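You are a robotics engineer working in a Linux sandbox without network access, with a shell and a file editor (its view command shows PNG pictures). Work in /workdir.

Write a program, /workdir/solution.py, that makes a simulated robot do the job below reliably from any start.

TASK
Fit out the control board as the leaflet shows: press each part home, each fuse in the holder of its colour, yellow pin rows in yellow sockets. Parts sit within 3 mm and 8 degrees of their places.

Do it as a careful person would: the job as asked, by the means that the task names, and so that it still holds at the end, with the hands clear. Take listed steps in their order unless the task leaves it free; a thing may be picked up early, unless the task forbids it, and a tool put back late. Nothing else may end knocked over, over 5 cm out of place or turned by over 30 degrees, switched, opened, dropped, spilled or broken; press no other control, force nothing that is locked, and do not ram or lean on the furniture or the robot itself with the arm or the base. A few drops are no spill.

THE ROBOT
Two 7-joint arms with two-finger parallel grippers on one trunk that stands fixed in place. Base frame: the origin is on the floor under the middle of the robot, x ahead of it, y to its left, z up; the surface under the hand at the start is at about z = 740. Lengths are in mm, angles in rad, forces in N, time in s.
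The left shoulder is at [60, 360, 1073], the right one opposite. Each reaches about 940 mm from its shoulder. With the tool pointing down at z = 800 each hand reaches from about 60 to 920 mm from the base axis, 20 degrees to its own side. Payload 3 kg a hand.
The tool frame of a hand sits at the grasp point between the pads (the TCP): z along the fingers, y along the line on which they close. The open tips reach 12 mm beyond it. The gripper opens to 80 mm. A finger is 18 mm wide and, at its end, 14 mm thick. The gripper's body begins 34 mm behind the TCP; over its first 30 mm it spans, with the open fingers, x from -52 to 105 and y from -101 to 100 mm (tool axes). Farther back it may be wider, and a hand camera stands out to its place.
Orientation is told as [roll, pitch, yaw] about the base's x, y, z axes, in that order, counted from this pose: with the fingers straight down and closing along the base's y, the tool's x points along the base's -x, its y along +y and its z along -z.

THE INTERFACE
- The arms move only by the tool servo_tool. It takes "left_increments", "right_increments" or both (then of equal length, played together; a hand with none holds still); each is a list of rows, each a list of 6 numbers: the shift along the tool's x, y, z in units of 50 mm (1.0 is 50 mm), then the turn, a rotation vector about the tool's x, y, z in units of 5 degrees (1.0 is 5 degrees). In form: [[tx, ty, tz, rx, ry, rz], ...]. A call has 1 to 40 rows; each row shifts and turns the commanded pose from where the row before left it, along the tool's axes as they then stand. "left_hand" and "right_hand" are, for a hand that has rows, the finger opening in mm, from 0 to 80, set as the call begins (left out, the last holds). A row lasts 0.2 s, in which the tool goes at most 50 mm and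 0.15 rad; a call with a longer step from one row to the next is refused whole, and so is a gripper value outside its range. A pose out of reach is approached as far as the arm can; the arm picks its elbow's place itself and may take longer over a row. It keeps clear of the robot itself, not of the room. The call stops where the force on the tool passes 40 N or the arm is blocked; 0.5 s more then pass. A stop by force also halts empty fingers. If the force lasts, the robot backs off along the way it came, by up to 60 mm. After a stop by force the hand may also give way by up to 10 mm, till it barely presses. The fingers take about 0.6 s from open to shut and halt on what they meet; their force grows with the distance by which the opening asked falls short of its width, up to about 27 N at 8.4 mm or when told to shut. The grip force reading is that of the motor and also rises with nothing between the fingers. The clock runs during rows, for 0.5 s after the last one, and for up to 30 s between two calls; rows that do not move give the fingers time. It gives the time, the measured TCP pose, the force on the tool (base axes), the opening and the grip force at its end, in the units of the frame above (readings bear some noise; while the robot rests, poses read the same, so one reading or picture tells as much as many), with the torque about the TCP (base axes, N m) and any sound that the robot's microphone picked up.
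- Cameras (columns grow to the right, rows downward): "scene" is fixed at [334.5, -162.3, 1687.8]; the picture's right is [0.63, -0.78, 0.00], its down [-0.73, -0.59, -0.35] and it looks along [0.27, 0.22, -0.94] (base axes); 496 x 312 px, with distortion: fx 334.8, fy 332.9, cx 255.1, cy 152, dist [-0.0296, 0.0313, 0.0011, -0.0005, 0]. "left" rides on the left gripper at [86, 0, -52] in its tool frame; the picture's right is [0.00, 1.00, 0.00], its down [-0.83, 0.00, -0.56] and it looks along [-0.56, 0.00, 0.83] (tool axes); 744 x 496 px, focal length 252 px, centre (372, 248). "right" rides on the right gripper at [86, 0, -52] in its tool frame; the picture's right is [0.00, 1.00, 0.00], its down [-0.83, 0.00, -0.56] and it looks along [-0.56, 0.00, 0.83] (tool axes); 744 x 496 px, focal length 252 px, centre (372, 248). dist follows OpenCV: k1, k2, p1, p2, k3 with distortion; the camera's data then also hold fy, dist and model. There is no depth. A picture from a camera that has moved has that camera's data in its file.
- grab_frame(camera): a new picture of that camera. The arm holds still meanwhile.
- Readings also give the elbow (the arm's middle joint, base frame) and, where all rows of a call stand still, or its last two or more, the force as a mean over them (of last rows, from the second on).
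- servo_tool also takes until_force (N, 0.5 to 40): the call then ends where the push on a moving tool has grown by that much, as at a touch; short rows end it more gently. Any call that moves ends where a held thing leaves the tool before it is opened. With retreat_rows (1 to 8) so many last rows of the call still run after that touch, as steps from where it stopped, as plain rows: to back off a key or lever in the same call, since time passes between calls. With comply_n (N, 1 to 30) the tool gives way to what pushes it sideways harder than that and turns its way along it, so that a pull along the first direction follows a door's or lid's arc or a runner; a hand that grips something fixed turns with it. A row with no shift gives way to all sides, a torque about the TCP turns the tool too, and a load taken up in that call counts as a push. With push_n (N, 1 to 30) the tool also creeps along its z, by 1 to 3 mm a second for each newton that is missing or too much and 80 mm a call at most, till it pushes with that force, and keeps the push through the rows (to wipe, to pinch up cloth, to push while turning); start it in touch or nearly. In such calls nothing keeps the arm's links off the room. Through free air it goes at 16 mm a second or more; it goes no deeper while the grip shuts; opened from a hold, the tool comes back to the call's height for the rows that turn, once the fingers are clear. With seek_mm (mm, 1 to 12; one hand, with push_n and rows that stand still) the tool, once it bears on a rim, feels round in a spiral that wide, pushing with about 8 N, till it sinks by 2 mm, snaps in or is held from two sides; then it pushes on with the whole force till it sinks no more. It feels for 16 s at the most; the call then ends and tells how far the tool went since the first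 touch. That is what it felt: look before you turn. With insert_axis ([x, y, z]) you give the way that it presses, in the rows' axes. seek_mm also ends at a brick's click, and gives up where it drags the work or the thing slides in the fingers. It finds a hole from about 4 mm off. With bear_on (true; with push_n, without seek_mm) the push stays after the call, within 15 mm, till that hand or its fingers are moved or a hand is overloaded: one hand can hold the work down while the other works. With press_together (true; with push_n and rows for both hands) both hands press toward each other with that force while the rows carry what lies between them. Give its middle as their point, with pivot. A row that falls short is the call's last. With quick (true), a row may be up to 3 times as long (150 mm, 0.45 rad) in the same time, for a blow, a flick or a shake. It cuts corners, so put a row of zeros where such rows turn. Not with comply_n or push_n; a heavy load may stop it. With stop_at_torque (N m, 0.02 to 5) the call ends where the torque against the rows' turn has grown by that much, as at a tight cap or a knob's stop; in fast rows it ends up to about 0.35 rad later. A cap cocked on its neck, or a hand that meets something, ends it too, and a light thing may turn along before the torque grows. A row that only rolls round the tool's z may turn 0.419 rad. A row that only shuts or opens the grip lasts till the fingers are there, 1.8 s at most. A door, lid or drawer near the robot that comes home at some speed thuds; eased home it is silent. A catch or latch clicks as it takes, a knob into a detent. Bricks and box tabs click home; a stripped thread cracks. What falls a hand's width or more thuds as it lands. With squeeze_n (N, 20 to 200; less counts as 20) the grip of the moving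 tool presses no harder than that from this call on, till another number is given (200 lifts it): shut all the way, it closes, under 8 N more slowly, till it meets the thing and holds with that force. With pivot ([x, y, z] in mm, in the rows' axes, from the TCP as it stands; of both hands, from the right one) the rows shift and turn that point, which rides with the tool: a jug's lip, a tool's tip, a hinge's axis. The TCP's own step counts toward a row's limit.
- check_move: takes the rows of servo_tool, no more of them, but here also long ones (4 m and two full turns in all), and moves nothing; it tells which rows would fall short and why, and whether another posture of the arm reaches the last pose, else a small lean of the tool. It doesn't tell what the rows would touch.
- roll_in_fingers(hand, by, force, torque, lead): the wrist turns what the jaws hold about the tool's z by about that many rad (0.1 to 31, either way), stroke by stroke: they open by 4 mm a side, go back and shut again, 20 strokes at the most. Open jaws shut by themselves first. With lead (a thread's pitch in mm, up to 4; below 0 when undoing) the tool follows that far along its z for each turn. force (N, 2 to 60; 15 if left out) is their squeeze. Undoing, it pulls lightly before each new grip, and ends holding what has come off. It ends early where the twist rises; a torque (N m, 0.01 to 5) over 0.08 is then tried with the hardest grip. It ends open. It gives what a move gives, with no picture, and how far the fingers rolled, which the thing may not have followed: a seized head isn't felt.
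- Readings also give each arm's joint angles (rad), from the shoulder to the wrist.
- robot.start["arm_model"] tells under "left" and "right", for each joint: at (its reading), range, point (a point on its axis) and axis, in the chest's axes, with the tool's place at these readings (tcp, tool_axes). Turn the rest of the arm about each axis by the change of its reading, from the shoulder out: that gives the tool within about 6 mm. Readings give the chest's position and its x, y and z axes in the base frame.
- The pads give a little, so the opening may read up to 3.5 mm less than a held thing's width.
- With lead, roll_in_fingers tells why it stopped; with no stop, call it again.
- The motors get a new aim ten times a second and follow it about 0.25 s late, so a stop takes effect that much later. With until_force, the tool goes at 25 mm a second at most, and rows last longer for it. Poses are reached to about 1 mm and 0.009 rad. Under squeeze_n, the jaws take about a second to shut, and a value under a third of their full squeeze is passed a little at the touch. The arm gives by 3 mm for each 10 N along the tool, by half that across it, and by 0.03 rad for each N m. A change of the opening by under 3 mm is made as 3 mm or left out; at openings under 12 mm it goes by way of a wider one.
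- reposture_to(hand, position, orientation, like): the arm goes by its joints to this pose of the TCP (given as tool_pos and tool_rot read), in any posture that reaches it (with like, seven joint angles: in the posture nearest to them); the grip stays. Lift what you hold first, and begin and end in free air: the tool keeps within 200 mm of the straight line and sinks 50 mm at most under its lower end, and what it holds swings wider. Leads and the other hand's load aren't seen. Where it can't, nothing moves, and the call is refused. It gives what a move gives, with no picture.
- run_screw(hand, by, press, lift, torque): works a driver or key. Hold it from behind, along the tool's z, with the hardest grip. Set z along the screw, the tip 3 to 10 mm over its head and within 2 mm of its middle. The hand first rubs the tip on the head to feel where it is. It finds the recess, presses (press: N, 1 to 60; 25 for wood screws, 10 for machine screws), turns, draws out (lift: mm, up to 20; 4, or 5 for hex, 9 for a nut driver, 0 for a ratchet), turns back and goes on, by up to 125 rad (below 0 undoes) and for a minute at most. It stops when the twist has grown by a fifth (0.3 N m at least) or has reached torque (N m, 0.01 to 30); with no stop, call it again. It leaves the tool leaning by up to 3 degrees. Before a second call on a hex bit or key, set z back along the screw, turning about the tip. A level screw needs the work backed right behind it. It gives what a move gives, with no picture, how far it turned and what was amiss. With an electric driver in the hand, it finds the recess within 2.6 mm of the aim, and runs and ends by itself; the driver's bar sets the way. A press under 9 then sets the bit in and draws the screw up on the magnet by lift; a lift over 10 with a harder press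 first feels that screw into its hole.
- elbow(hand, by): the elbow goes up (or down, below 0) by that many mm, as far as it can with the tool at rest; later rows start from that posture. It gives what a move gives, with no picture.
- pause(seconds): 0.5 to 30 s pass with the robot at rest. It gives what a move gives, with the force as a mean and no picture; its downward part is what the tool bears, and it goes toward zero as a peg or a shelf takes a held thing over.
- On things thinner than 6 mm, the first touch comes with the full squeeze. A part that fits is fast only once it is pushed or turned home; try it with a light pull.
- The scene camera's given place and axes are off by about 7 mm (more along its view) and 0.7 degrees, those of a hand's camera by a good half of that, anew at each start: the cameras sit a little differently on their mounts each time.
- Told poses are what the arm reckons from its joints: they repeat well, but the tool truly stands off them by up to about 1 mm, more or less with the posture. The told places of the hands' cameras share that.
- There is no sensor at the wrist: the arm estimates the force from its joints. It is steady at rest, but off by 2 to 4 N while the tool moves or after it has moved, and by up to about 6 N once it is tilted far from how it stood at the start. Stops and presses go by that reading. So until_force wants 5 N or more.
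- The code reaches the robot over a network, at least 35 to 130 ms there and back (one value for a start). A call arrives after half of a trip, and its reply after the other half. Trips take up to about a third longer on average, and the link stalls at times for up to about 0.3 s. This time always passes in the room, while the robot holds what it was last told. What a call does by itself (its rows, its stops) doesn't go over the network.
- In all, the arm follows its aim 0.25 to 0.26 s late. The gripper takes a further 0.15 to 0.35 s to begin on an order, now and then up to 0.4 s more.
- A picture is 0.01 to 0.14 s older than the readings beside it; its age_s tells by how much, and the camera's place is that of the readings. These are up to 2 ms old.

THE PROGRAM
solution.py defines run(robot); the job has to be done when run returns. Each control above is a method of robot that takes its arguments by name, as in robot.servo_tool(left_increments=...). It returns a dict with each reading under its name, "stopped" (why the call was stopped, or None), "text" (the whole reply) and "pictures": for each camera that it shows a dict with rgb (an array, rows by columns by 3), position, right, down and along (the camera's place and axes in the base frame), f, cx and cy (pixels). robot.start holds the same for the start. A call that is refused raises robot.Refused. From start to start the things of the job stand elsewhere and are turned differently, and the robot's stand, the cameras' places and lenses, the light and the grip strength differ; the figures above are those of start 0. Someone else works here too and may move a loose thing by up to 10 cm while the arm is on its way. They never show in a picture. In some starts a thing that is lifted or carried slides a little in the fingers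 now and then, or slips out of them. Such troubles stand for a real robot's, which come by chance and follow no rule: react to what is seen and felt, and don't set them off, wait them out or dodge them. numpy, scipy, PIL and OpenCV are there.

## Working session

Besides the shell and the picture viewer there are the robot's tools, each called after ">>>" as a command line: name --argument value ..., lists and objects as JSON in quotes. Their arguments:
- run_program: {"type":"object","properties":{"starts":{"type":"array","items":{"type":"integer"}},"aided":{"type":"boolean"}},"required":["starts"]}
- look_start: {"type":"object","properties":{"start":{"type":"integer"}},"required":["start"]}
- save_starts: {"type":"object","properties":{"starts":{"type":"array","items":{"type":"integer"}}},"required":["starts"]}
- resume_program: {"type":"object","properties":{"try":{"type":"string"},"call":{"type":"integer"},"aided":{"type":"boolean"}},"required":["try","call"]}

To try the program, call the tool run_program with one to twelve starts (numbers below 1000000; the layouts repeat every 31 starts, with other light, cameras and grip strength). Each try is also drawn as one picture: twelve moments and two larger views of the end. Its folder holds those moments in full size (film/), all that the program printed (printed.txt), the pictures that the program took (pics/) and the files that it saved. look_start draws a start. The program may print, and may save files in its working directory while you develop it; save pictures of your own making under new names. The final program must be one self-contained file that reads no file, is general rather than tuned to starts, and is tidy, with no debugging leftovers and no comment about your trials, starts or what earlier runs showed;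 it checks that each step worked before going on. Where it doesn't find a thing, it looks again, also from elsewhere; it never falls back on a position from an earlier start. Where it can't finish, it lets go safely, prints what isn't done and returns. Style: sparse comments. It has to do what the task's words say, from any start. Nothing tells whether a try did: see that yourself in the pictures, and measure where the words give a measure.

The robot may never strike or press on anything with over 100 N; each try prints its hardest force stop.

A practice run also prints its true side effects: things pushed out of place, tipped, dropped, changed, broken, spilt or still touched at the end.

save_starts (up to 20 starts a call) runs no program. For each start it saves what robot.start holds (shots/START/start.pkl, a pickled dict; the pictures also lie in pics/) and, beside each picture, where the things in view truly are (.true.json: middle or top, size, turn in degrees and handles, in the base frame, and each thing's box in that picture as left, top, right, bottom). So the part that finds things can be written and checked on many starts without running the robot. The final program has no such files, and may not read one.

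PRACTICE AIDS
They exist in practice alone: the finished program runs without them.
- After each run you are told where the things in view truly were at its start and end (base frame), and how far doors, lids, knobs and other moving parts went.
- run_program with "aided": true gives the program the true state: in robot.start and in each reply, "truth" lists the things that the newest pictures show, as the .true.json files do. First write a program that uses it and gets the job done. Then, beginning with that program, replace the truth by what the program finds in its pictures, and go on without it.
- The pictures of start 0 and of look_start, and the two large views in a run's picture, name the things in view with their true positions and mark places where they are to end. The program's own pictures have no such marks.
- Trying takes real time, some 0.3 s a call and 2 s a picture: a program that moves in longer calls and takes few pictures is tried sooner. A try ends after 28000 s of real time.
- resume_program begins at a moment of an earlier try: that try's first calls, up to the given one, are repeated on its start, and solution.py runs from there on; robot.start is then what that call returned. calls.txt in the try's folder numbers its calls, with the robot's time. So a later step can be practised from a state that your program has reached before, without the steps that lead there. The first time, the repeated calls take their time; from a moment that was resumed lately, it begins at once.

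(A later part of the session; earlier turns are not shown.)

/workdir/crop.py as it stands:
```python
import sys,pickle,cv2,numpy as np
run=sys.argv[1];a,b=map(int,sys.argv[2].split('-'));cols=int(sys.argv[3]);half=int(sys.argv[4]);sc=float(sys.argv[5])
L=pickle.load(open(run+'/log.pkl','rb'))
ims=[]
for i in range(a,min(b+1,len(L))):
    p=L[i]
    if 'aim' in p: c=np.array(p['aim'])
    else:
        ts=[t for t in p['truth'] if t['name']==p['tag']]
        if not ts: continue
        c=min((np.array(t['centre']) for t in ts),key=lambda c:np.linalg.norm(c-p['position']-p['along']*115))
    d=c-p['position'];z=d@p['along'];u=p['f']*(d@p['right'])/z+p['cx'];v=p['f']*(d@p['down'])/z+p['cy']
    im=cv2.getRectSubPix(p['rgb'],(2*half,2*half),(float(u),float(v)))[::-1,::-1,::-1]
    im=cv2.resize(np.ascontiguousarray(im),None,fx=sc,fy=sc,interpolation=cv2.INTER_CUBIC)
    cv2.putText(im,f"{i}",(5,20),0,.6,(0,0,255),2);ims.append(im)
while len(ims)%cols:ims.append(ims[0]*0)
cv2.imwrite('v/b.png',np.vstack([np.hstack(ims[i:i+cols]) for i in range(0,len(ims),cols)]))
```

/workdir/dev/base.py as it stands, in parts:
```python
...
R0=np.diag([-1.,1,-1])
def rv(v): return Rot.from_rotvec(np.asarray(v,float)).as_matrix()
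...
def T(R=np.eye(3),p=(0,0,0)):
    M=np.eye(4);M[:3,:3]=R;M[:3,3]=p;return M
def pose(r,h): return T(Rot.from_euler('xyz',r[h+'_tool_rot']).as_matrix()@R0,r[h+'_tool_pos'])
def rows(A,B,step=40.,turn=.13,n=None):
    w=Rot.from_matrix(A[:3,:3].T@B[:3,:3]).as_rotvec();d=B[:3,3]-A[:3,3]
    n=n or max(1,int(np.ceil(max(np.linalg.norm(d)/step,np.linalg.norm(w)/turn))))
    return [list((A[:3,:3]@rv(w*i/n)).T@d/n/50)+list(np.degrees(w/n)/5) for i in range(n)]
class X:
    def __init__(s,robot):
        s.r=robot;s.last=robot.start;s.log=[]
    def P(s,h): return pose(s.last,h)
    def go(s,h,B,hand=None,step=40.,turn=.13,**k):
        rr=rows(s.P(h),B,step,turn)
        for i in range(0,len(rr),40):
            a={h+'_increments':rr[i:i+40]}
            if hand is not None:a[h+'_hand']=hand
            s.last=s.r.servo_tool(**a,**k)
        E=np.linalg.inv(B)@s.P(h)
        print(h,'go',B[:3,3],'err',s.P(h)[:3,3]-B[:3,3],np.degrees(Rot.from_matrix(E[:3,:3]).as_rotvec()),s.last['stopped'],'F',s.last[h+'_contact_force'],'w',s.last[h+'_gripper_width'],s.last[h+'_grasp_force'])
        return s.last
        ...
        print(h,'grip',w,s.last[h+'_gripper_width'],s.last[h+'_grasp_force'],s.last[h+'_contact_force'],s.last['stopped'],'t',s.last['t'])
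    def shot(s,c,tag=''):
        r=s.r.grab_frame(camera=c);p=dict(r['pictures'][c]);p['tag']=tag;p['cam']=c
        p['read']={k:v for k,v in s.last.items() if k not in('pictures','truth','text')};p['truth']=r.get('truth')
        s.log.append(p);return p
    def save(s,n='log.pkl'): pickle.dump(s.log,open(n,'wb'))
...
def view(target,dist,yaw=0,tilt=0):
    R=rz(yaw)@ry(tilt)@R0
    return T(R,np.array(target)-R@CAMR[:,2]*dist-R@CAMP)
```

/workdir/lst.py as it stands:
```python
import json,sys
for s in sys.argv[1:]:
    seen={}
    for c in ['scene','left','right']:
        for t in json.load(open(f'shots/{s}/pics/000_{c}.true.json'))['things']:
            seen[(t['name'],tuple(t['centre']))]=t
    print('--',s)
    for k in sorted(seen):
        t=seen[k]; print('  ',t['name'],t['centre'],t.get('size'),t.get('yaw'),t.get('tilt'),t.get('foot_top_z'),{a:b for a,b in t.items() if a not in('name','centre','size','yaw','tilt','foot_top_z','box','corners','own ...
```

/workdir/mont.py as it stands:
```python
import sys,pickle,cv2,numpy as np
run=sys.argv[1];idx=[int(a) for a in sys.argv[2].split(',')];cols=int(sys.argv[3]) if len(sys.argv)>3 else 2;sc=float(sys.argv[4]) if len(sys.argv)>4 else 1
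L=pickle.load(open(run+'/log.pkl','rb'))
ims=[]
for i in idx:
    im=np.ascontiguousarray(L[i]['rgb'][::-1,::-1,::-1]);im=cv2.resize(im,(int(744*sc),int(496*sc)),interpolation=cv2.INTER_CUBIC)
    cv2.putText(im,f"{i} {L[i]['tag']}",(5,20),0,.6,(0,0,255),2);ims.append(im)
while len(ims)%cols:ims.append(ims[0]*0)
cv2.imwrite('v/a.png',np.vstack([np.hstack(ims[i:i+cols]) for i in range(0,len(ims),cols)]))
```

>>> run_program --starts '[2]' --aided true

```text
start 2: the program ran to its end; ended at 50 s after 50 calls; force stops 0; side effects: none; picture: runs/008_start2/film.png
truly, at the start (base frame, mm): stepper driver middle [744.0, 181.0, 761.0], turned -77.0 degrees; stepper driver middle [760.0, 137.0, 761.0], turned 153.0 degrees; stepper driver middle [648.0, 220.0, 761.0], turned 157.0 degrees; stepper driver middle [678.0, 329.0, 747.0], turned -97.0 degrees; radio module middle [754.0, 43.0, 761.0], turned 103.0 degrees; display module middle [763.0, 251.0, 754.0], turned 8.0 degrees; red blade fuse middle [791.0, 89.0, 742.0], turned 74.0 degrees; blue blade fuse middle [653.0, -194.0, 756.0], turned 152.0 degrees; heater relay middle [725.0, -274.0, 748.0], turned -66.0 degrees; terminal plug middle [694.0, -269.0, 752.0], turned -17.0 degrees; terminal plug middle [673.0, -305.0, 746.0], turned -37.0 degrees; terminal plug middle [748.0, -231.0, 760.0], turned 66.0 degrees; teal t-shirt middle [642.0, -483.0, 784.0], its own corners (two of the hem, then the upper outer ends) [[650.0, -577.0, 743.0], [623.0, -473.0, 742.0], [771.0, -564.0, 752.0], [583.0, -552.0, 741.0]], the middle of its top edge [675.0, -373.0, 745.0], 12% lying open; control board middle [655.0, 10.0, 765.0], turned -90.0 degrees; control kit board middle [655.0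, 10.0, 753.0], turned -90.0 degrees
truly, at the end (base frame, mm): stepper driver middle [744.0, 181.0, 761.0], turned -77.0 degrees; stepper driver middle [760.0, 137.0, 761.0], turned 153.0 degrees; stepper driver middle [648.0, 220.0, 761.0], turned 157.0 degrees; stepper driver middle [678.0, 329.0, 747.0], turned -97.0 degrees; radio module middle [754.0, 43.0, 761.0], turned 103.0 degrees; display module middle [763.0, 251.0, 754.0], turned 8.0 degrees; red blade fuse middle [791.0, 89.0, 742.0], turned 74.0 degrees; blue blade fuse middle [653.0, -194.0, 756.0], turned 152.0 degrees; heater relay middle [725.0, -274.0, 748.0], turned -66.0 degrees; terminal plug middle [694.0, -269.0, 752.0], turned -17.0 degrees; terminal plug middle [673.0, -305.0, 746.0], turned -37.0 degrees; terminal plug middle [748.0, -231.0, 760.0], turned 66.0 degrees; control board middle [655.0, 10.0, 765.0], turned -90.0 degrees; control kit board middle [655.0, 10.0, 753.0], turned -90.0 degrees; controller leaflet middle [937.0, 78.0, 873.0], turned -90.0 degrees; teal t-shirt middle [642.0, -483.0, 784.0], its own corners (two of the hem, then the upper outer ends) [[650.0, -577.0, 743.0], [623.0, -473.0, 742.0], [771.0, -564.0, 752.0], [583.0, -552.0, 741.0]], the middle of its top edge [675.0, -373.0, 745.0], 12% lying open
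arrive [-0.28 -0.46  0.    0.    0.   -0.16]
  wait [ 0.02  0.24  0.3   0.    0.   -0.16]
  corr [ 0.02  0.34  0.2   0.    0.   -0.16]
  corr [-0.48 -0.66  0.1   0.    0.    0.35]
  corr [-0.38  0.34 -1.1  -0.03  0.11 -0.11]
  corr [ 0.52  0.14  0.8   0.    0.   -0.11]
arrive [ 0.07  0.16 -0.2  -0.1  -0.06 -0.31]
  wait [-0.23  0.26  0.4   0.01 -0.13 -0.08]
  corr [-0.23  0.36  0.4   0.01 -0.13 -0.08]
  corr [ 0.77 -0.24 -0.6   0.12  0.35 -0.08]
  corr [-0.23  0.06 -0.2  -0.04 -0.16 -0.08]
  corr [-0.43 -0.04 -0.4  -0.04 -0.16 -0.08]
arrive [ 0.15  0.72  0.2  -0.22 -0.05 -0.08]
  wait [-0.05  0.52  0.2  -0.22 -0.05 -0.31]
  corr [ 0.05 -0.28 -0.4   0.22  0.05  0.27]
  corr [ 0.15 -0.38  0.6   0.22  0.05  0.27]
  corr [-0.45  0.12  0.   -0.34  0.22 -0.31]
  corr [-0.05  0.32 -0.4   0.09 -0.39 -0.19]
arrive [-0.39  0.56  0.    0.18  0.23 -0.3 ]
  wait [-0.49  0.56  0.    0.18  0.23 -0.3 ]
  corr [ 0.21 -0.84 -0.2   0.03 -0.24  0.22]
  corr [-0.49  0.56  0.3  -0.49  0.02  0.22]
  corr [ 0.71 -0.14  0.    0.21  0.27 -0.3 ]
  corr [-0.19  0.46  0.    0.08 -0.28  0.16]
0 0.2 [ 0.   -0.1  -0.2  -0.09  0.07  0.  ]
0 0.4 [ 0.   -0.1  -0.2  -0.09  0.07  0.  ]
0 0.6 [ 0.4  -0.8  -0.2  -0.09  0.07  0.  ]
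0 0.8 [ 0.4 -0.8 -0.1  0.   0.   0. ]
0 1.0 [ 0.4 -0.8 -0.1  0.   0.   0. ]
0 1.4 [ 0.4  -0.8  -0.1  -0.09  0.07  0.  ]
0 1.0 [ 0.4  -0.8  -0.1  -0.09  0.07  0.  ]
0 0.8 [ 0.4 -0.8 -0.1  0.   0.   0. ]
0 0.6 [ 0.4 -0.8 -0.1  0.   0.   0. ]
0 0.4 [ 0.4 -0.8 -0.1  0.   0.   0. ]
0 0.2 [ 0.4 -0.8 -0.1  0.   0.   0. ]
0 0 [-0.2 -0.4  0.1  0.   0.   0. ]
0 -0.4 [-0.2 -0.4  0.   0.   0.   0. ]
1 0.2 [-0.2 -0.4  0.   0.   0.   0. ]
1 0.4 [-0.2 -0.4  0.   0.   0.   0. ]
1 0.6 [ 0.1  0.7 -0.1  0.   0.   0. ]
1 0.8 [0.1 0.6 0.  0.  0.  0. ]
1 1.0 [0.1 0.6 0.  0.  0.  0. ]
1 1.4 [0.1 0.6 0.  0.  0.  0. ]
1 1.0 [0.1 0.6 0.  0.  0.  0. ]
1 0.8 [0.1 0.7 0.  0.  0.  0. ]
1 0.6 [0.1 0.6 0.  0.  0.  0. ]
1 0.4 [0.1 0.6 0.  0.  0.  0. ]
1 0.2 [-0.1 -0.4 -0.2  0.   0.   0. ]
1 0 [-0.1 -0.3 -0.3  0.   0.   0. ]
1 -0.4 [-0.1  -0.3  -0.2  -0.09  0.07  0.  ]
```

```bash
cd /workdir; R=$(ls -d runs/* | tail -1); head -14 $R/printed.txt | cut -c1-260
```

```text
arrive [-0.28 -0.46  0.    0.    0.   -0.16]
  wait [ 0.02  0.24  0.3   0.    0.   -0.16]
  corr [ 0.02  0.34  0.2   0.    0.   -0.16]
  corr [-0.48 -0.66  0.1   0.    0.    0.35]
  corr [-0.38  0.34 -1.1  -0.03  0.11 -0.11]
  corr [ 0.52  0.14  0.8   0.    0.   -0.11]
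arrive [ 0.07  0.16 -0.2  -0.1  -0.06 -0.31]
  wait [-0.23  0.26  0.4   0.01 -0.13 -0.08]
  corr [-0.23  0.36  0.4   0.01 -0.13 -0.08]
  corr [ 0.77 -0.24 -0.6   0.12  0.35 -0.08]
  corr [-0.23  0.06 -0.2  -0.04 -0.16 -0.08]
  corr [-0.43 -0.04 -0.4  -0.04 -0.16 -0.08]
arrive [ 0.15  0.72  0.2  -0.22 -0.05 -0.08]
  wait [-0.05  0.52  0.2  -0.22 -0.05 -0.31]
```

```bash
cd /workdir; python3 - <<'E'
s=open('dev/base.py').read()
s=s.replace("s.r=robot;s.last=robot.start;s.log=[]","s.r=robot;s.last=robot.start;s.log=[];s.C={h:pose(s.last,h) for h in('left','right')};s.v=False")
s=s.replace("rr=rows(s.P(h),B,step,turn)","rr=rows(s.C[h],B,step,turn)")
s=s.replace("        E=np.linalg.inv(B)@s.P(h)\n        print(","        s.C[h]=s.P(h) if s.last['stopped'] else B\n        E=np.linalg.inv(B)@s.P(h)\n        if s.v or s.last['stopped'] or np.linalg.norm(E[:3,3])>2.5:print(")
s=s.replace("def shot(s,c,tag=''):","def shot(s,c,tag='',aim=None):").replace("p['cam']=c\n","p['cam']=c\n        if aim is not None:p['aim']=aim\n")
open('dev/base.py','w').write(s)
E
cat > dev/e5.py <<'E'
def run(robot):
    x=X(robot);tr=robot.start['truth']
    c=np.array([t for t in tr if t['name']=='control board'][0]['centre'])
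    for h,sg in (('left',1),('right',-1)):
        home=x.P(h)
        x.go(h,T(R0,c+[-30,0,160]))
        for d,t,yw,o in ((200,20,0,(0,0,0)),(150,15,0,(-10,0,0)),(150,0,0,(-10,0,0)),(150,15,55,(-20,0,0)),(150,15,-55,(-20,0,0))):
            x.go(h,view(c+o,d,yw,t));x.shot(h,'board',c+o)
        if h=='left' and c[0]<610:
          for o in [(a,b,0) for a in (35,0,-35) for b in (50,15,-20,-55)]:
            x.go(h,view(c+o+[0,0,10],62,0,20));x.shot(h,'close',c+o)
        x.go(h,T(R0,c+[-60,0,140]))
        for t in tr:
            p=np.array(t['centre'])
            if t.get('size',[99])[0]<40 and (p[1]-c[1])*sg>0 and p[0]<c[0]+95 and np.hypot(p[0]-60,p[1]-360*sg)<740:
                x.go(h,T(R0,[p[0]-30,p[1],880]))
                for yw,tl,d in ((-70,15,72),(0,22,62),(70,15,72),(30,-15,140)):
                    V=view(p,d,yw,tl);V[2,3]=max(V[2,3],800)
                    x.go(h,V);x.shot(h,t['name'],p)
                x.go(h,T(R0,[p[0]-30,p[1],880]))
        x.go(h,home)
    x.save()
E
cat dev/base.py dev/e5.py > solution.py
```

```text
(no output)
```

>>> run_program --starts '[11,10]' --aided true

```text
start 11: the program ran to its end; ended at 155 s after 130 calls; force stops 13, the hardest at 72 N; side effects: none; picture: runs/009_start11/film.png
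truly, at the start (base frame, mm): stepper driver middle [697.0, 216.0, 761.0], turned 57.0 degrees; stepper driver middle [765.0, 135.0, 747.0], turned 14.0 degrees; stepper driver middle [747.0, 78.0, 747.0], turned -52.0 degrees; stepper driver middle [761.0, 13.0, 747.0], turned -43.0 degrees; radio module middle [642.0, 119.0, 761.0], turned 88.0 degrees; display module middle [623.0, 186.0, 762.0], turned 46.0 degrees; red blade fuse middle [595.0, -169.0, 756.0], turned 153.0 degrees; blue blade fuse middle [607.0, -306.0, 756.0], turned 92.0 degrees; heater relay middle [481.0, -150.0, 756.0], turned -81.0 degrees; terminal plug middle [521.0, 164.0, 760.0], turned -88.0 degrees; terminal plug middle [486.0, -333.0, 746.0], turned 93.0 degrees; terminal plug middle [713.0, -261.0, 760.0], turned 149.0 degrees; control board middle [605.0, -40.0, 765.0], turned -90.0 degrees; control kit board middle [605.0, -40.0, 753.0], turned -90.0 degrees; controller leaflet middle [873.0, 10.0, 873.0], turned -90.0 degrees; teal t-shirt middle [592.0, -533.0, 784.0], its own corners (two of the hem, then the upper outer ends) [[600.0, -627.0, 743.0], [573.0, -523.0, 742.0], [721.0, -614.0, 752.0], [533.0, -602.0, 741.0]], the middle of its top edge [625.0, -423.0, 745.0], 12% lying open
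truly, at the end (base frame, mm): stepper driver middle [682.0, 127.0, 761.0], turned 46.0 degrees; stepper driver middle [781.0, 133.0, 747.0], turned -3.0 degrees; stepper driver middle [776.0, 63.0, 747.0], turned -77.0 degrees; stepper driver middle [775.0, 11.0, 748.0], turned -32.0 degrees; radio module middle [624.0, 37.0, 761.0], turned 85.0 degrees; display module middle [611.0, 103.0, 762.0], turned 41.0 degrees; red blade fuse middle [557.0, -250.0, 756.0], turned 149.0 degrees; blue blade fuse middle [558.0, -386.0, 756.0], turned 87.0 degrees; heater relay middle [459.0, -145.0, 756.0], turned -94.0 degrees; terminal plug middle [507.0, 89.0, 760.0], turned -92.0 degrees; terminal plug middle [479.0, -392.0, 746.0], turned 86.0 degrees; terminal plug middle [670.0, -348.0, 760.0], turned 145.0 degrees; control board middle [578.0, -121.0, 765.0], turned -94.0 degrees; control kit board middle [578.0, -121.0, 753.0], turned -94.0 degrees; controller leaflet middle [881.0, 8.0, 873.0], turned -91.0 degrees; teal t-shirt middle [592.0, -533.0, 784.0], its own corners (two of the hem, then the upper outer ends) [[600.0, -627.0, 743.0], [573.0, -523.0, 742.0], [721.0, -614.0, 752.0], [533.0, -602.0, 741.0]], the middle of its top edge [625.0, -423.0, 745.0], 12% lying open
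p); the commanded pose is now the measured one F [-0.6, 0.6, 1.3] w 80.0 0.0
left go [657.72  75.81 800.  ] err [-0.22  0.89 -2.5 ] [-0.54  0.41 -0.31] None F [-0.2, -0.4, 0.4] w 80.0 0.0
left go [491. 164. 880.] err [-1.   1.2 -2.8] [-0.63 -0.57  0.05] None F [1.6, 0.4, 1.1] w 80.0 0.1
left go [536.72 120.81 800.  ] err [ 0.78  2.19 -2.6 ] [-0.57  0.58  0.4 ] None F [-0.8, 0.6, 3.0] w 80.0 0.1
left go [568.18 164.   800.  ] err [ 0.22  2.1  -2.7 ] [-0.36 -0.63 -0.11] None F [-0.9, 0.4, 0.4] w 80.0 0.0
left go [536.72 207.19 800.  ] err [-0.32  2.41 -1.3 ] [ 0.12 -0.68 -0.01] None F [-0.2, 1.3, 0.3] w 80.0 0.1
left go [512.85 159.3  823.55] err [-0.35  2.2  -1.75] [-0.23 -0.99  0.2 ] None F [-0.3, -0.2, 1.6] w 80.0 0.1
left go [491. 164. 880.] err [-1.   1.2 -2.4] [-0.4  -0.52  0.28] None F [-1.2, 2.1, 1.5] w 80.0 0.0
right go [ 622.72 -349.19  800.  ] err [-1.52  1.99  0.2 ] [-0.08  0.01  0.29] None F [-1.0, 1.8, -0.7] w 80.0 0.0
right go [ 598.85 -310.7   819.55] err [-1.25  2.5   0.95] [ 0.16 -0.13  0.59] None F [-0.5, 1.5, -0.2] w 80.0 0.0
right go [ 577. -306.  880.] err [-1.9  2.5  0.1] [-0.29 -0.    0.4 ] None F [-1.0, 0.4, -1.2] w 80.0 0.1
right go [ 451. -150.  880.] err [-0.8  3.   0.5] [-0.23 -0.12  0.29] None F [-0.7, -0.7, -0.6] w 80.0 0.2
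right go [ 496.72 -193.19  800.  ] err [-0.52  2.99  0.9 ] [-0.01  0.3   0.46] None F [-0.4, 0.7, -0.5] w 80.0 0.0
right go [ 528.18 -150.    800.  ] err [-0.58  3.1   0.1 ] [0.01 0.   0.27] None F [0.3, 1.1, 0.2] w 80.0 0.1
right go [ 496.72 -106.81  800.  ] err [-0.52  2.91  1.  ] [-0.1  -0.27  0.37] None F [-0.3, -1.7, -0.1] w 80.0 0.1
right go [ 472.85 -154.7   819.55] err [0.15 2.7  0.75] [-0.13 -0.3   0.59] None F [-0.3, 0.2, -2.1] w 80.0 0.0
right go [ 451. -150.  880.] err [-1.   3.2  0.8] [-0.11 -0.    0.4 ] None F [-0.1, 0.1, -1.2] w 80.0 0.0
right go [ 456. -333.  880.] err [-2.7  3.  -0.4] [-0.29 -0.    0.23] None F [-0.2, -1.0, 1.9] w 80.0 0.1
right go [ 501.72 -376.19  800.  ] err [-2.32  3.29 -0.4 ] [-0.15  0.01  0.57] None F [-0.4, 1.5, -0.3] w 80.0 0.0
right go [ 533.18 -333.    800.  ] err [-2.08  2.6  -0.5 ] [-0.27  0.23  0.11] None F [-1.4, -0.2, -0.1] w 80.0 0.1
right go [ 501.72 -289.81  800.  ] err [-2.02  3.41  0.3 ] [ 0.03 -0.27  0.32] None F [0.3, -0.9, 0.6] w 80.0 0.0
right go [ 477.85 -337.7   809.55] err [-2.25  2.9  -0.05] [0.04 0.1  0.59] None F [-0.2, 1.5, -0.6] w 80.0 0.1
right go [ 456. -333.  880.] err [-2.4  3.4  0. ] [ 0.   -0.17  0.8 ] None F [0.1, 0.3, -0.2] w 80.0 0.1

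start 10: the program ran to its end; ended at 148 s after 106 calls; force stops 0; side effects: none; picture: runs/009_start10/film.png
truly, at the start (base frame, mm): stepper driver middle [757.0, 279.0, 761.0], turned 140.0 degrees; stepper driver middle [664.0, 260.0, 761.0], turned -23.0 degrees; stepper driver middle [667.0, 317.0, 761.0], turned 41.0 degrees; stepper driver middle [753.0, 88.0, 761.0], turned 93.0 degrees; radio module middle [796.0, 184.0, 747.0], turned 74.0 degrees; display module middle [706.0, 365.0, 747.0], turned -84.0 degrees; red blade fuse middle [737.0, -55.0, 756.0], turned 149.0 degrees; blue blade fuse middle [690.0, -165.0, 756.0], turned -179.0 degrees; heater relay middle [490.0, -27.0, 748.0], turned -86.0 degrees; terminal plug middle [529.0, -158.0, 751.0], turned -70.0 degrees; terminal plug middle [596.0, -241.0, 746.0], turned -70.0 degrees; terminal plug middle [599.0, -148.0, 760.0], turned -111.0 degrees; teal t-shirt middle [642.0, -433.0, 784.0], its own corners (two of the hem, then the upper outer ends) [[651.0, -527.0, 743.0], [623.0, -423.0, 742.0], [771.0, -514.0, 752.0], [583.0, -502.0, 741.0]], the middle of its top edge [675.0, -323.0, 745.0], 12% lying open; control board middle [655.0, 60.0, 765.0], turned -90.0 degrees; control kit board middle [655.0, 60.0, 753.0], turned -90.0 degrees
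truly, at the end (base frame, mm): stepper driver middle [757.0, 279.0, 761.0], turned 140.0 degrees; stepper driver middle [664.0, 260.0, 761.0], turned -23.0 degrees; stepper driver middle [667.0, 317.0, 761.0], turned 41.0 degrees; stepper driver middle [753.0, 88.0, 761.0], turned 93.0 degrees; radio module middle [796.0, 184.0, 747.0], turned 74.0 degrees; display module middle [706.0, 365.0, 747.0], turned -84.0 degrees; red blade fuse middle [737.0, -55.0, 756.0], turned 149.0 degrees; blue blade fuse middle [690.0, -165.0, 756.0], turned -179.0 degrees; heater relay middle [490.0, -27.0, 748.0], turned -86.0 degrees; terminal plug middle [529.0, -158.0, 751.0], turned -70.0 degrees; terminal plug middle [596.0, -241.0, 746.0], turned -70.0 degrees; terminal plug middle [599.0, -148.0, 760.0], turned -111.0 degrees; teal t-shirt middle [644.0, -433.0, 782.0], its own corners (two of the hem, then the upper outer ends) [[650.0, -527.0, 743.0], [623.0, -422.0, 742.0], [772.0, -513.0, 752.0], [583.0, -503.0, 741.0]], the middle of its top edge [675.0, -323.0, 745.0], 12% lying open; control board middle [655.0, 60.0, 765.0], turned -90.0 degrees; control kit board middle [655.0, 60.0, 753.0], turned -90.0 degrees
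right go [ 611.72 -284.19  800.  ] err [-2.02  0.69 -1.3 ] [-0.22  0.18  0.4 ] None F [1.8, 1.5, 0.7] w 80.0 0.0
right go [ 587.85 -245.7   809.55] err [-2.35  0.8  -1.65] [-0.13 -0.18  0.59] None F [0.5, -2.3, 2.7] w 80.0 0.1
right go [ 566. -241.  880.] err [-2.5  0.7 -0.7] [-0.17  0.11  0.69] None F [0.2, 0.2, 0.3] w 80.0 0.0
right go [ 614.72 -191.19  800.  ] err [-2.12  1.39 -0.4 ] [-0.27  0.01  0.57] None F [3.2, -1.5, -0.3] w 80.0 0.2
right go [ 578.2 -251.7 1051.7] err [-2.9 -0.2 -1.3] [-0.52 -0.12  0.8 ] None F [0.3, 0.2, 0.6] w 80.0 0.1
```

```bash
cd /workdir; head -8 runs/009_start11/printed.txt | cut -c1-330; echo; head -5 runs/009_start10/printed.txt | cut -c1-330; python3 mont.py runs/009_start11 5,6,7,9,10,11 3 0.7
```

```text
left go [596.67 -56.67 834.19] err [-0.77  8.77  0.01] [  7.48   0.04 -27.44] None F [-2.2, 1.7, 0.4] w 80.0 0.1
left go [687.85  10.   756.83] err [-55.75  13.5   28.97] [  7.96  -1.47 -13.15] stopped in row 8 (left hand): the force on the tool passed its limit at 40 N (the readings are from after the stop); the commanded pose is now the measured one F [-2.3, 0.0, 2.0] w 80.0 0.0
left go [687.85 -25.   756.83] err [-11.65  16.2   28.67] [ 5.2  -1.04 -3.64] stopped in row 3 (left hand): the force on the tool passed its limit at 43 N (the readings are from after the stop); the commanded pose is now the measured one F [-2.9, 0.5, 3.3] w 80.0 0.1
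left go [687.85 -60.   756.83] err [-1.85 31.3  28.17] [ 4.09 -1.09 -1.97] stopped in row 2 (left hand): the force on the tool passed its limit at 42 N (the readings are from after the stop); the commanded pose is now the measured one F [0.3, 0.0, 0.0] w 80.0 0.8
left go [687.85 -95.   756.83] err [ 2.65 51.8  25.57] [ 3.61 -0.97 -1.76] stopped in row 2 (left hand): the force on the tool passed its limit at 48 N (the readings are from after the stop); the commanded pose is now the measured one F [-1.5, 1.2, 1.4] w 80.0 0.1
left go [652.85  10.   756.83] err [ 10.75 -10.    26.77] [ 3.99 -1.99  0.45] stopped in row 2 (left hand): the force on the tool passed its limit at 72 N (the readings are from after the stop); the commanded pose is now the measured one F [-1.1, 2.8, 6.7] w 80.0 0.1
left go [652.85 -25.   756.83] err [10.15 24.8  26.17] [ 3.65 -1.88  0.44] stopped in row 1 (left hand): the force on the tool passed its limit at 40 N (the readings are from after the stop); the commanded pose is now the measured one F [-2.0, 1.9, 4.1] w 80.0 0.1
left go [652.85 -60.   756.83] err [12.15 11.6  26.37] [ 3.38 -1.17  1.01] stopped in row 2 (left hand): the force on the tool passed its limit at 46 N (the readings are from after the stop); the commanded pose is now the measured one F [-0.9, -0.5, 3.2] w 80.0 0.2

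right go [ 611.72 -284.19  800.  ] err [-2.02  0.69 -1.3 ] [-0.22  0.18  0.4 ] None F [1.8, 1.5, 0.7] w 80.0 0.0
right go [ 587.85 -245.7   809.55] err [-2.35  0.8  -1.65] [-0.13 -0.18  0.59] None F [0.5, -2.3, 2.7] w 80.0 0.1
right go [ 566. -241.  880.] err [-2.5  0.7 -0.7] [-0.17  0.11  0.69] None F [0.2, 0.2, 0.3] w 80.0 0.0
right go [ 614.72 -191.19  800.  ] err [-2.12  1.39 -0.4 ] [-0.27  0.01  0.57] None F [3.2, -1.5, -0.3] w 80.0 0.2
right go [ 578.2 -251.7 1051.7] err [-2.9 -0.2 -1.3] [-0.52 -0.12  0.8 ] None F [0.3, 0.2, 0.6] w 80.0 0.1
```

View /workdir/v/a.png

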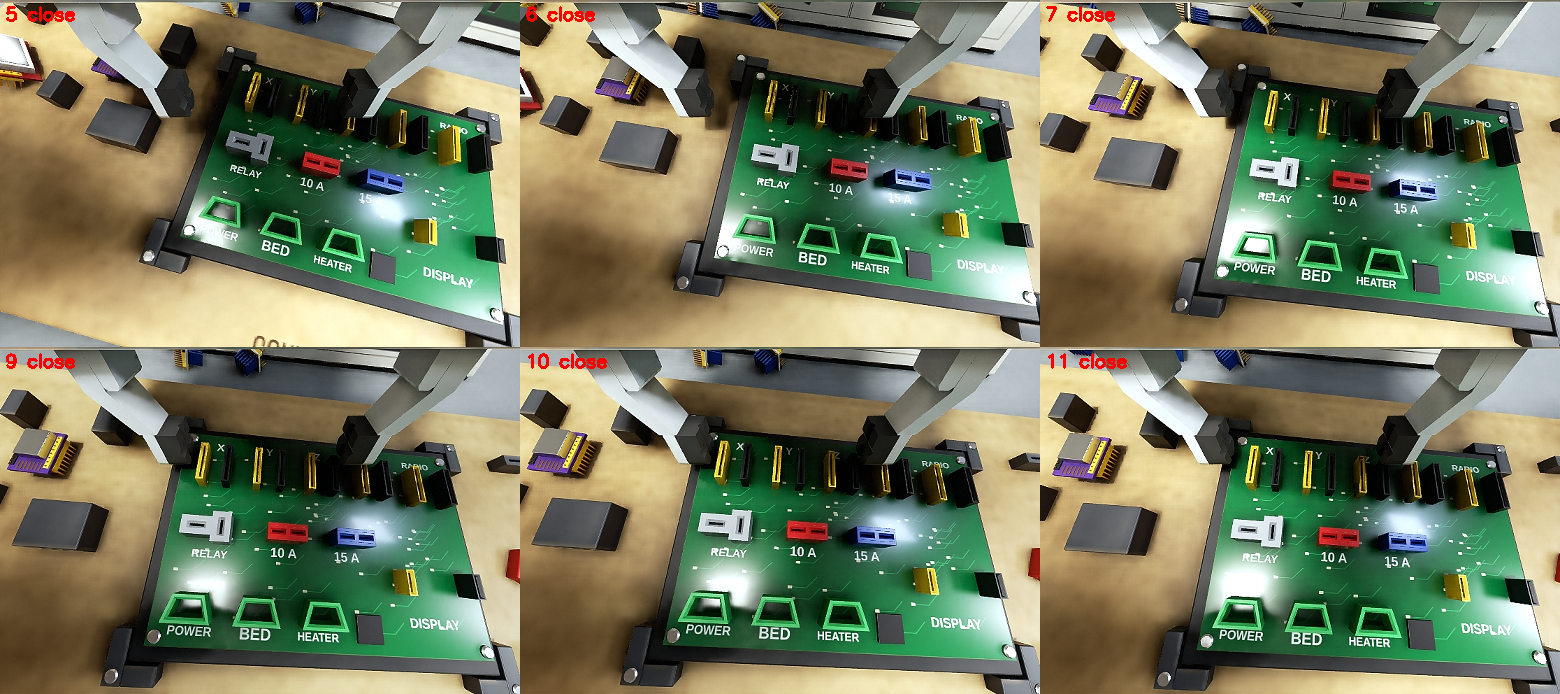

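```bash
cd /workdir; python3 -c "
import pickle
for r in ('runs/009_start10','runs/009_start11'):
    L=pickle.load(open(r+'/log.pkl','rb'));print(r,[(i,p['tag'][:6]) for i,p in enumerate(L) if i==0 or L[i-1]['tag']!=p['tag']],len(L))
"; python3 crop.py runs/009_start10 5-60 8 62 1.6
```

```text
runs/009_start10 [(0, 'board'), (5, 'steppe'), (13, 'displa'), (17, 'board'), (22, 'blue b'), (26, 'heater'), (30, 'termin')] 42
runs/009_start11 [(0, 'board'), (5, 'close'), (17, 'steppe'), (21, 'radio '), (25, 'displa'), (29, 'termin'), (33, 'board'), (38, 'red bl'), (42, 'blue b'), (46, 'heater'), (50, 'termin')] 54
```

View /workdir/v/b.png

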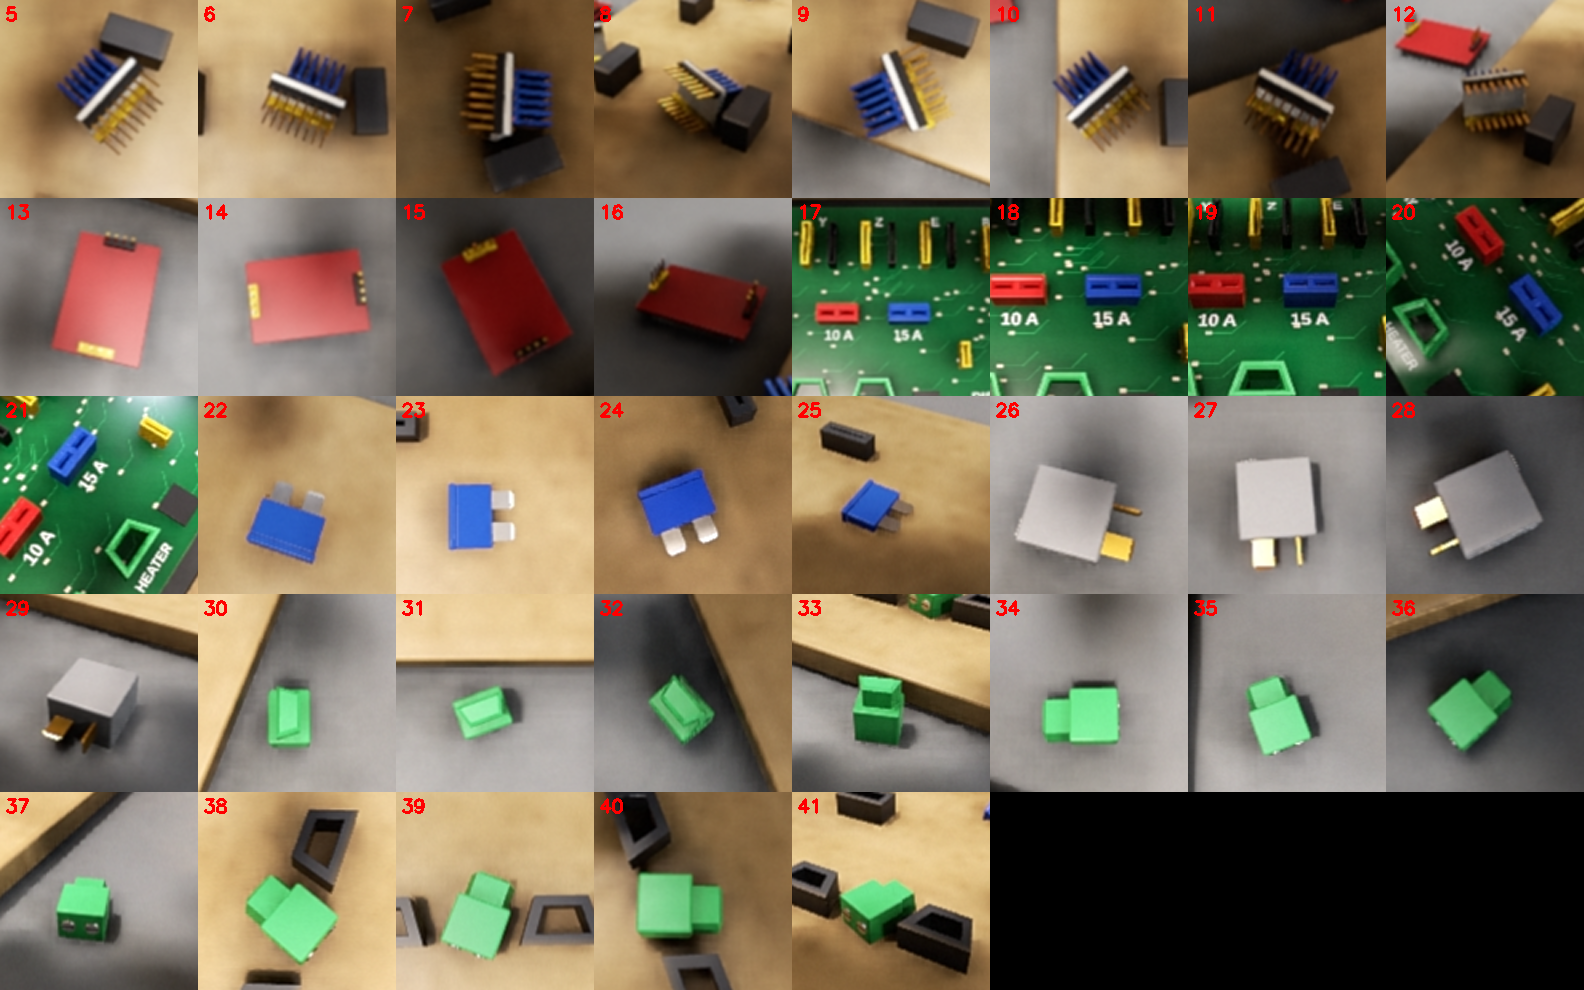

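```bash
cd /workdir
cat > dev/sfm.py <<'E'
import pickle,cv2,numpy as np,sys
from scipy.optimize import least_squares
from scipy.spatial.transform import Rotation as Rot
sys.path.insert(0,'dev');from base import *
def camT(p): return T(np.stack([p['right'],p['down'],p['along']],1),p['position'])
def ortho(p,C,c,z,res=.15,hx=(-100,100),hy=(-75,75)):
    xs=np.arange(*hx,res);ys=np.arange(hy[1],hy[0],-res)
    X=np.stack([c[0]+ys[:,None]+0*xs,c[1]-xs[None,:]+0*ys[:,None],np.full((len(ys),len(xs)),z)],-1)
    d=(X-C[:3,3])@C[:3,:3];u=p['f']*d[...,0]/d[...,2]+p['cx']-.5;v=p['f']*d[...,1]/d[...,2]+p['cy']-.5
    return cv2.remap(p['rgb'],u.astype('f4'),v.astype('f4'),cv2.INTER_CUBIC)
def DT(x): return T(rv(x[:3]),x[3:6])
def calib(V,c):
    sift=cv2.SIFT_create();F=[];res=.35
    for p in V:
        C=camT(p);o=ortho(p,C,c,760,res,(-280,280),(-120,120));k,d=sift.detectAndCompute(cv2.cvtColor(o,7),None)
        q=np.array([a.pt for a in k]);X=np.c_[c[0]+120-q[:,1]*res,c[1]+280-q[:,0]*res,np.full(len(q),760)]
        r=(X-C[:3,3])@C[:3,:3];F.append((X,r/r[:,2:],d))
    M=[]
    for i in range(len(V)):
        for j in range(i):
            for a,b in cv2.BFMatcher().knnMatch(F[i][2],F[j][2],k=2):
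                if a.distance<.7*b.distance and np.linalg.norm(F[i][0][a.queryIdx]-F[j][0][a.trainIdx])<20:M.append((i,j,*F[i][1][a.queryIdx],*F[j][1][a.trainIdx]))
    M=np.array(M);I,J=M[:,0].astype(int),M[:,1].astype(int);C0=np.array([camT(p) for p in V])
    def cams(x): return np.array([C0[i]@DT(x[:6])@DT(x[6+6*i:12+6*i]) for i in range(len(V))])
    def f(x):
        C=cams(x);a=np.einsum('nij,nj->ni',C[I,:3,:3],M[:,2:5]);b=np.einsum('nij,nj->ni',C[J,:3,:3],M[:,5:8]);n=np.cross(a,b);n/=np.linalg.norm(n,axis=1)[:,None]
        e=((C[I,:3,3]-C[J,:3,3])*n).sum(1)/.15
        e=np.sign(e)*np.sqrt(2*np.log1p(e*e/2))
        return np.r_[e,x[:3]/.007,x[3:6]/3,(x[6:].reshape(-1,6)/[.001,.001,.001,.25,.25,.25]).ravel()]
    x=least_squares(f,np.zeros(6+6*len(V)),x_scale='jac').x
    print(len(M),'he',np.degrees(x[:3]),x[3:6],np.median(abs(f(x)[:len(M)])))
    return cams(x)
if __name__=='__main__':
    L=pickle.load(open('runs/004_start1/log.pkl','rb'));c=np.array([605,-90.]);V=L[6:14]
    C=calib(V,c);pickle.dump((V,C),open('dev/b1.pkl','wb'))
    for z in (762,764,766,768,770,772,774,776,778):
        O=np.array([cv2.cvtColor(ortho(p,k,c,z,.3,(-80,80),(-55,55)),7) for p,k in zip(V,C)],'f4');O=np.array([o-cv2.GaussianBlur(o,(0,0),4) for o in O]);print(z,O.mean(0).std())
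E
python3 dev/sfm.py
```

```text
2866 he [-0.09 -0.13 -0.03] [ 3.28 -0.29 -7.27] 0.4994212650211354
762 5.9370694
764 7.3032804
766 10.058405
768 8.40171
770 6.588265
772 6.6914234
774 9.184098
776 8.657381
778 7.1056356
```

```bash
cd /workdir; cat > dev/o1.py <<'E'
from sfm import *
V,C=pickle.load(open('dev/b1.pkl','rb'));c=np.array([605,-90.])
def sh(z):
    O=np.array([cv2.cvtColor(ortho(p,k,c,z,.3,(-80,80),(-55,55)),7) for p,k in zip(V,C)],'f4');return np.array([o-cv2.GaussianBlur(o,(0,0),4) for o in O]).mean(0).std()
zs=np.arange(765,777,.25);s=[sh(z) for z in zs];z0=zs[np.argmax(s[:12])];z1=zs[24+np.argmax(s[24:])];print(z0,z1)
ims=[]
for z in (z0,z1):
    o=np.median([ortho(p,k,c,z,.125,(-95,95),(-62,62)) for p,k in zip(V,C)],0).astype('u1')[...,::-1]
    o=(255*(o/255)**.7).astype('u1')
    for a in range(-90,91,10):
        u=int((a+95)*8);o[::6,u]=255;cv2.putText(o,str(a),(u+2,12),0,.45,(255,255,255))
    for a in range(-60,61,10):
        u=int((62-a)*8);o[u,::6]=255;cv2.putText(o,str(a),(0,u-2),0,.45,(255,255,255))
    ims.append(o)
cv2.imwrite('v/a.png',ims[0]);cv2.imwrite('v/b.png',ims[1])
E
PYTHONPATH=dev python3 dev/o1.py
```

```text
Traceback (most recent call last):
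  File "/workdir/dev/o1.py", line 1, in <module>
    from sfm import *
  File "/workdir/dev/sfm.py", line 1, in <module>
    import pickle,cv2,numpy as np,sys
ModuleNotFoundError: No module named 'cv2'
```

View /workdir/v/a.png

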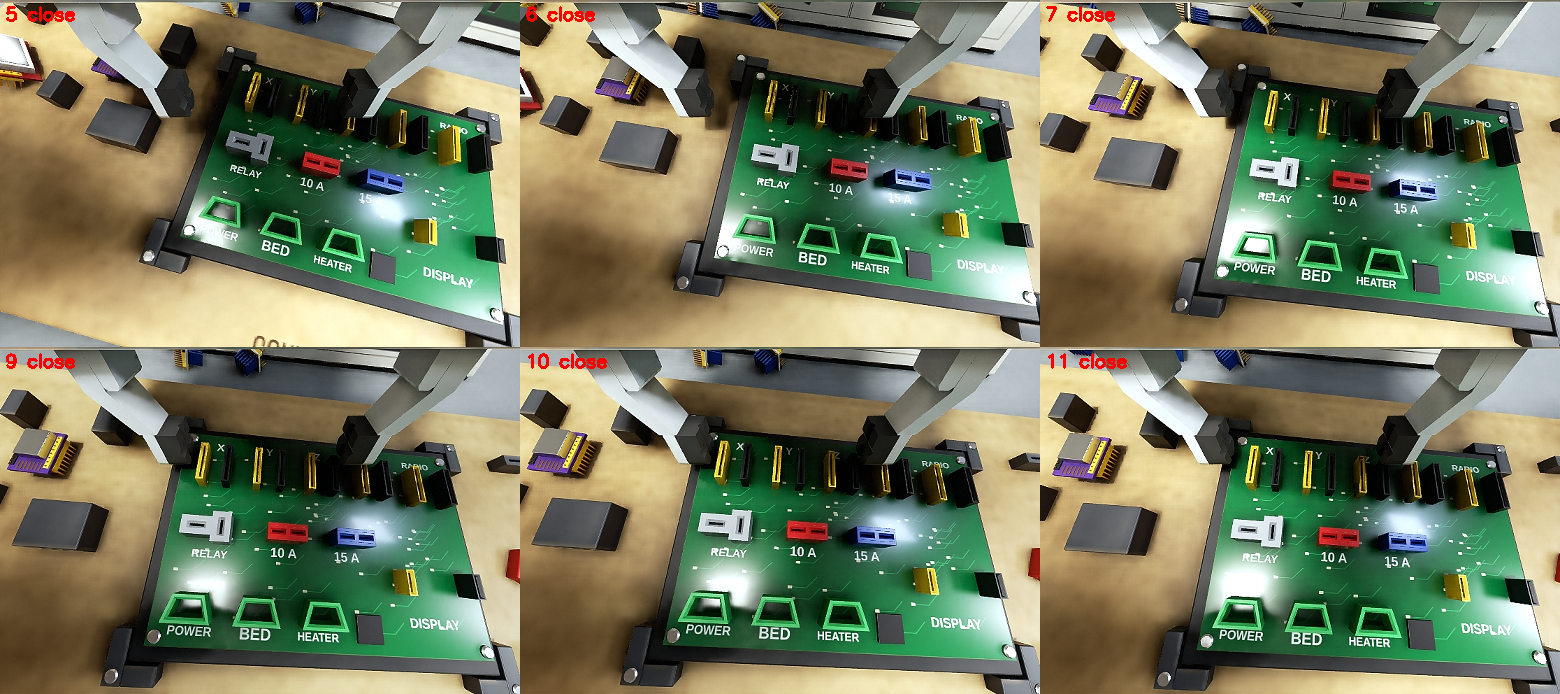

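View /workdir/v/b.png

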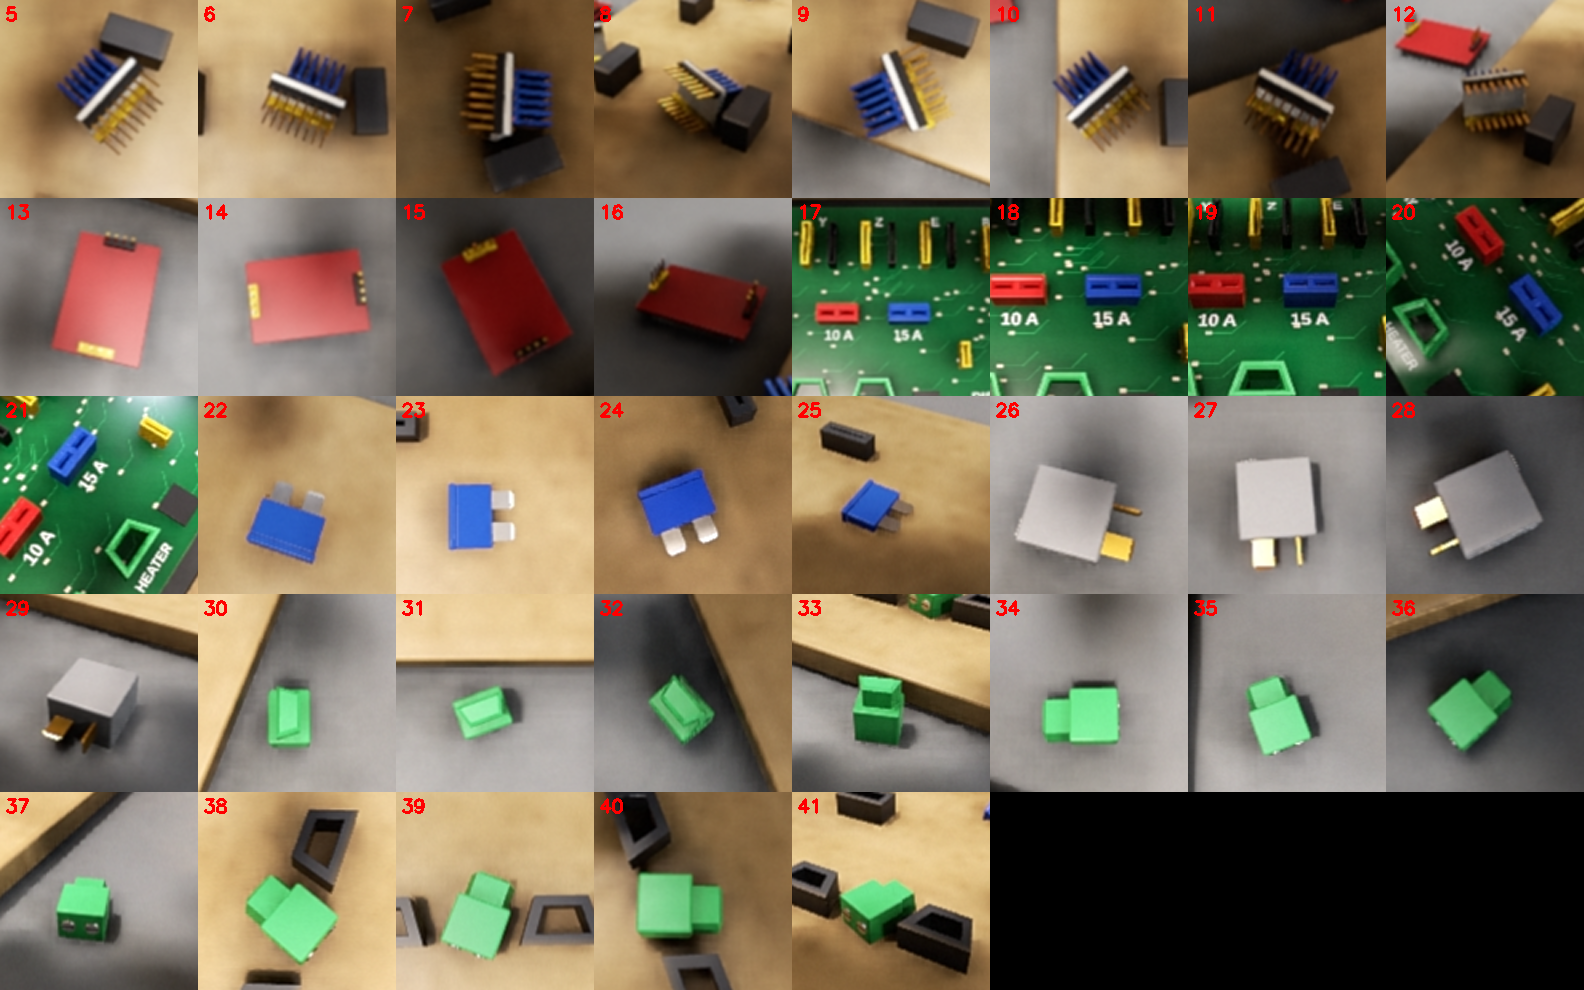

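```bash
cd /workdir; python3 dev/o1.py
```

```text
766.5 774.75
```

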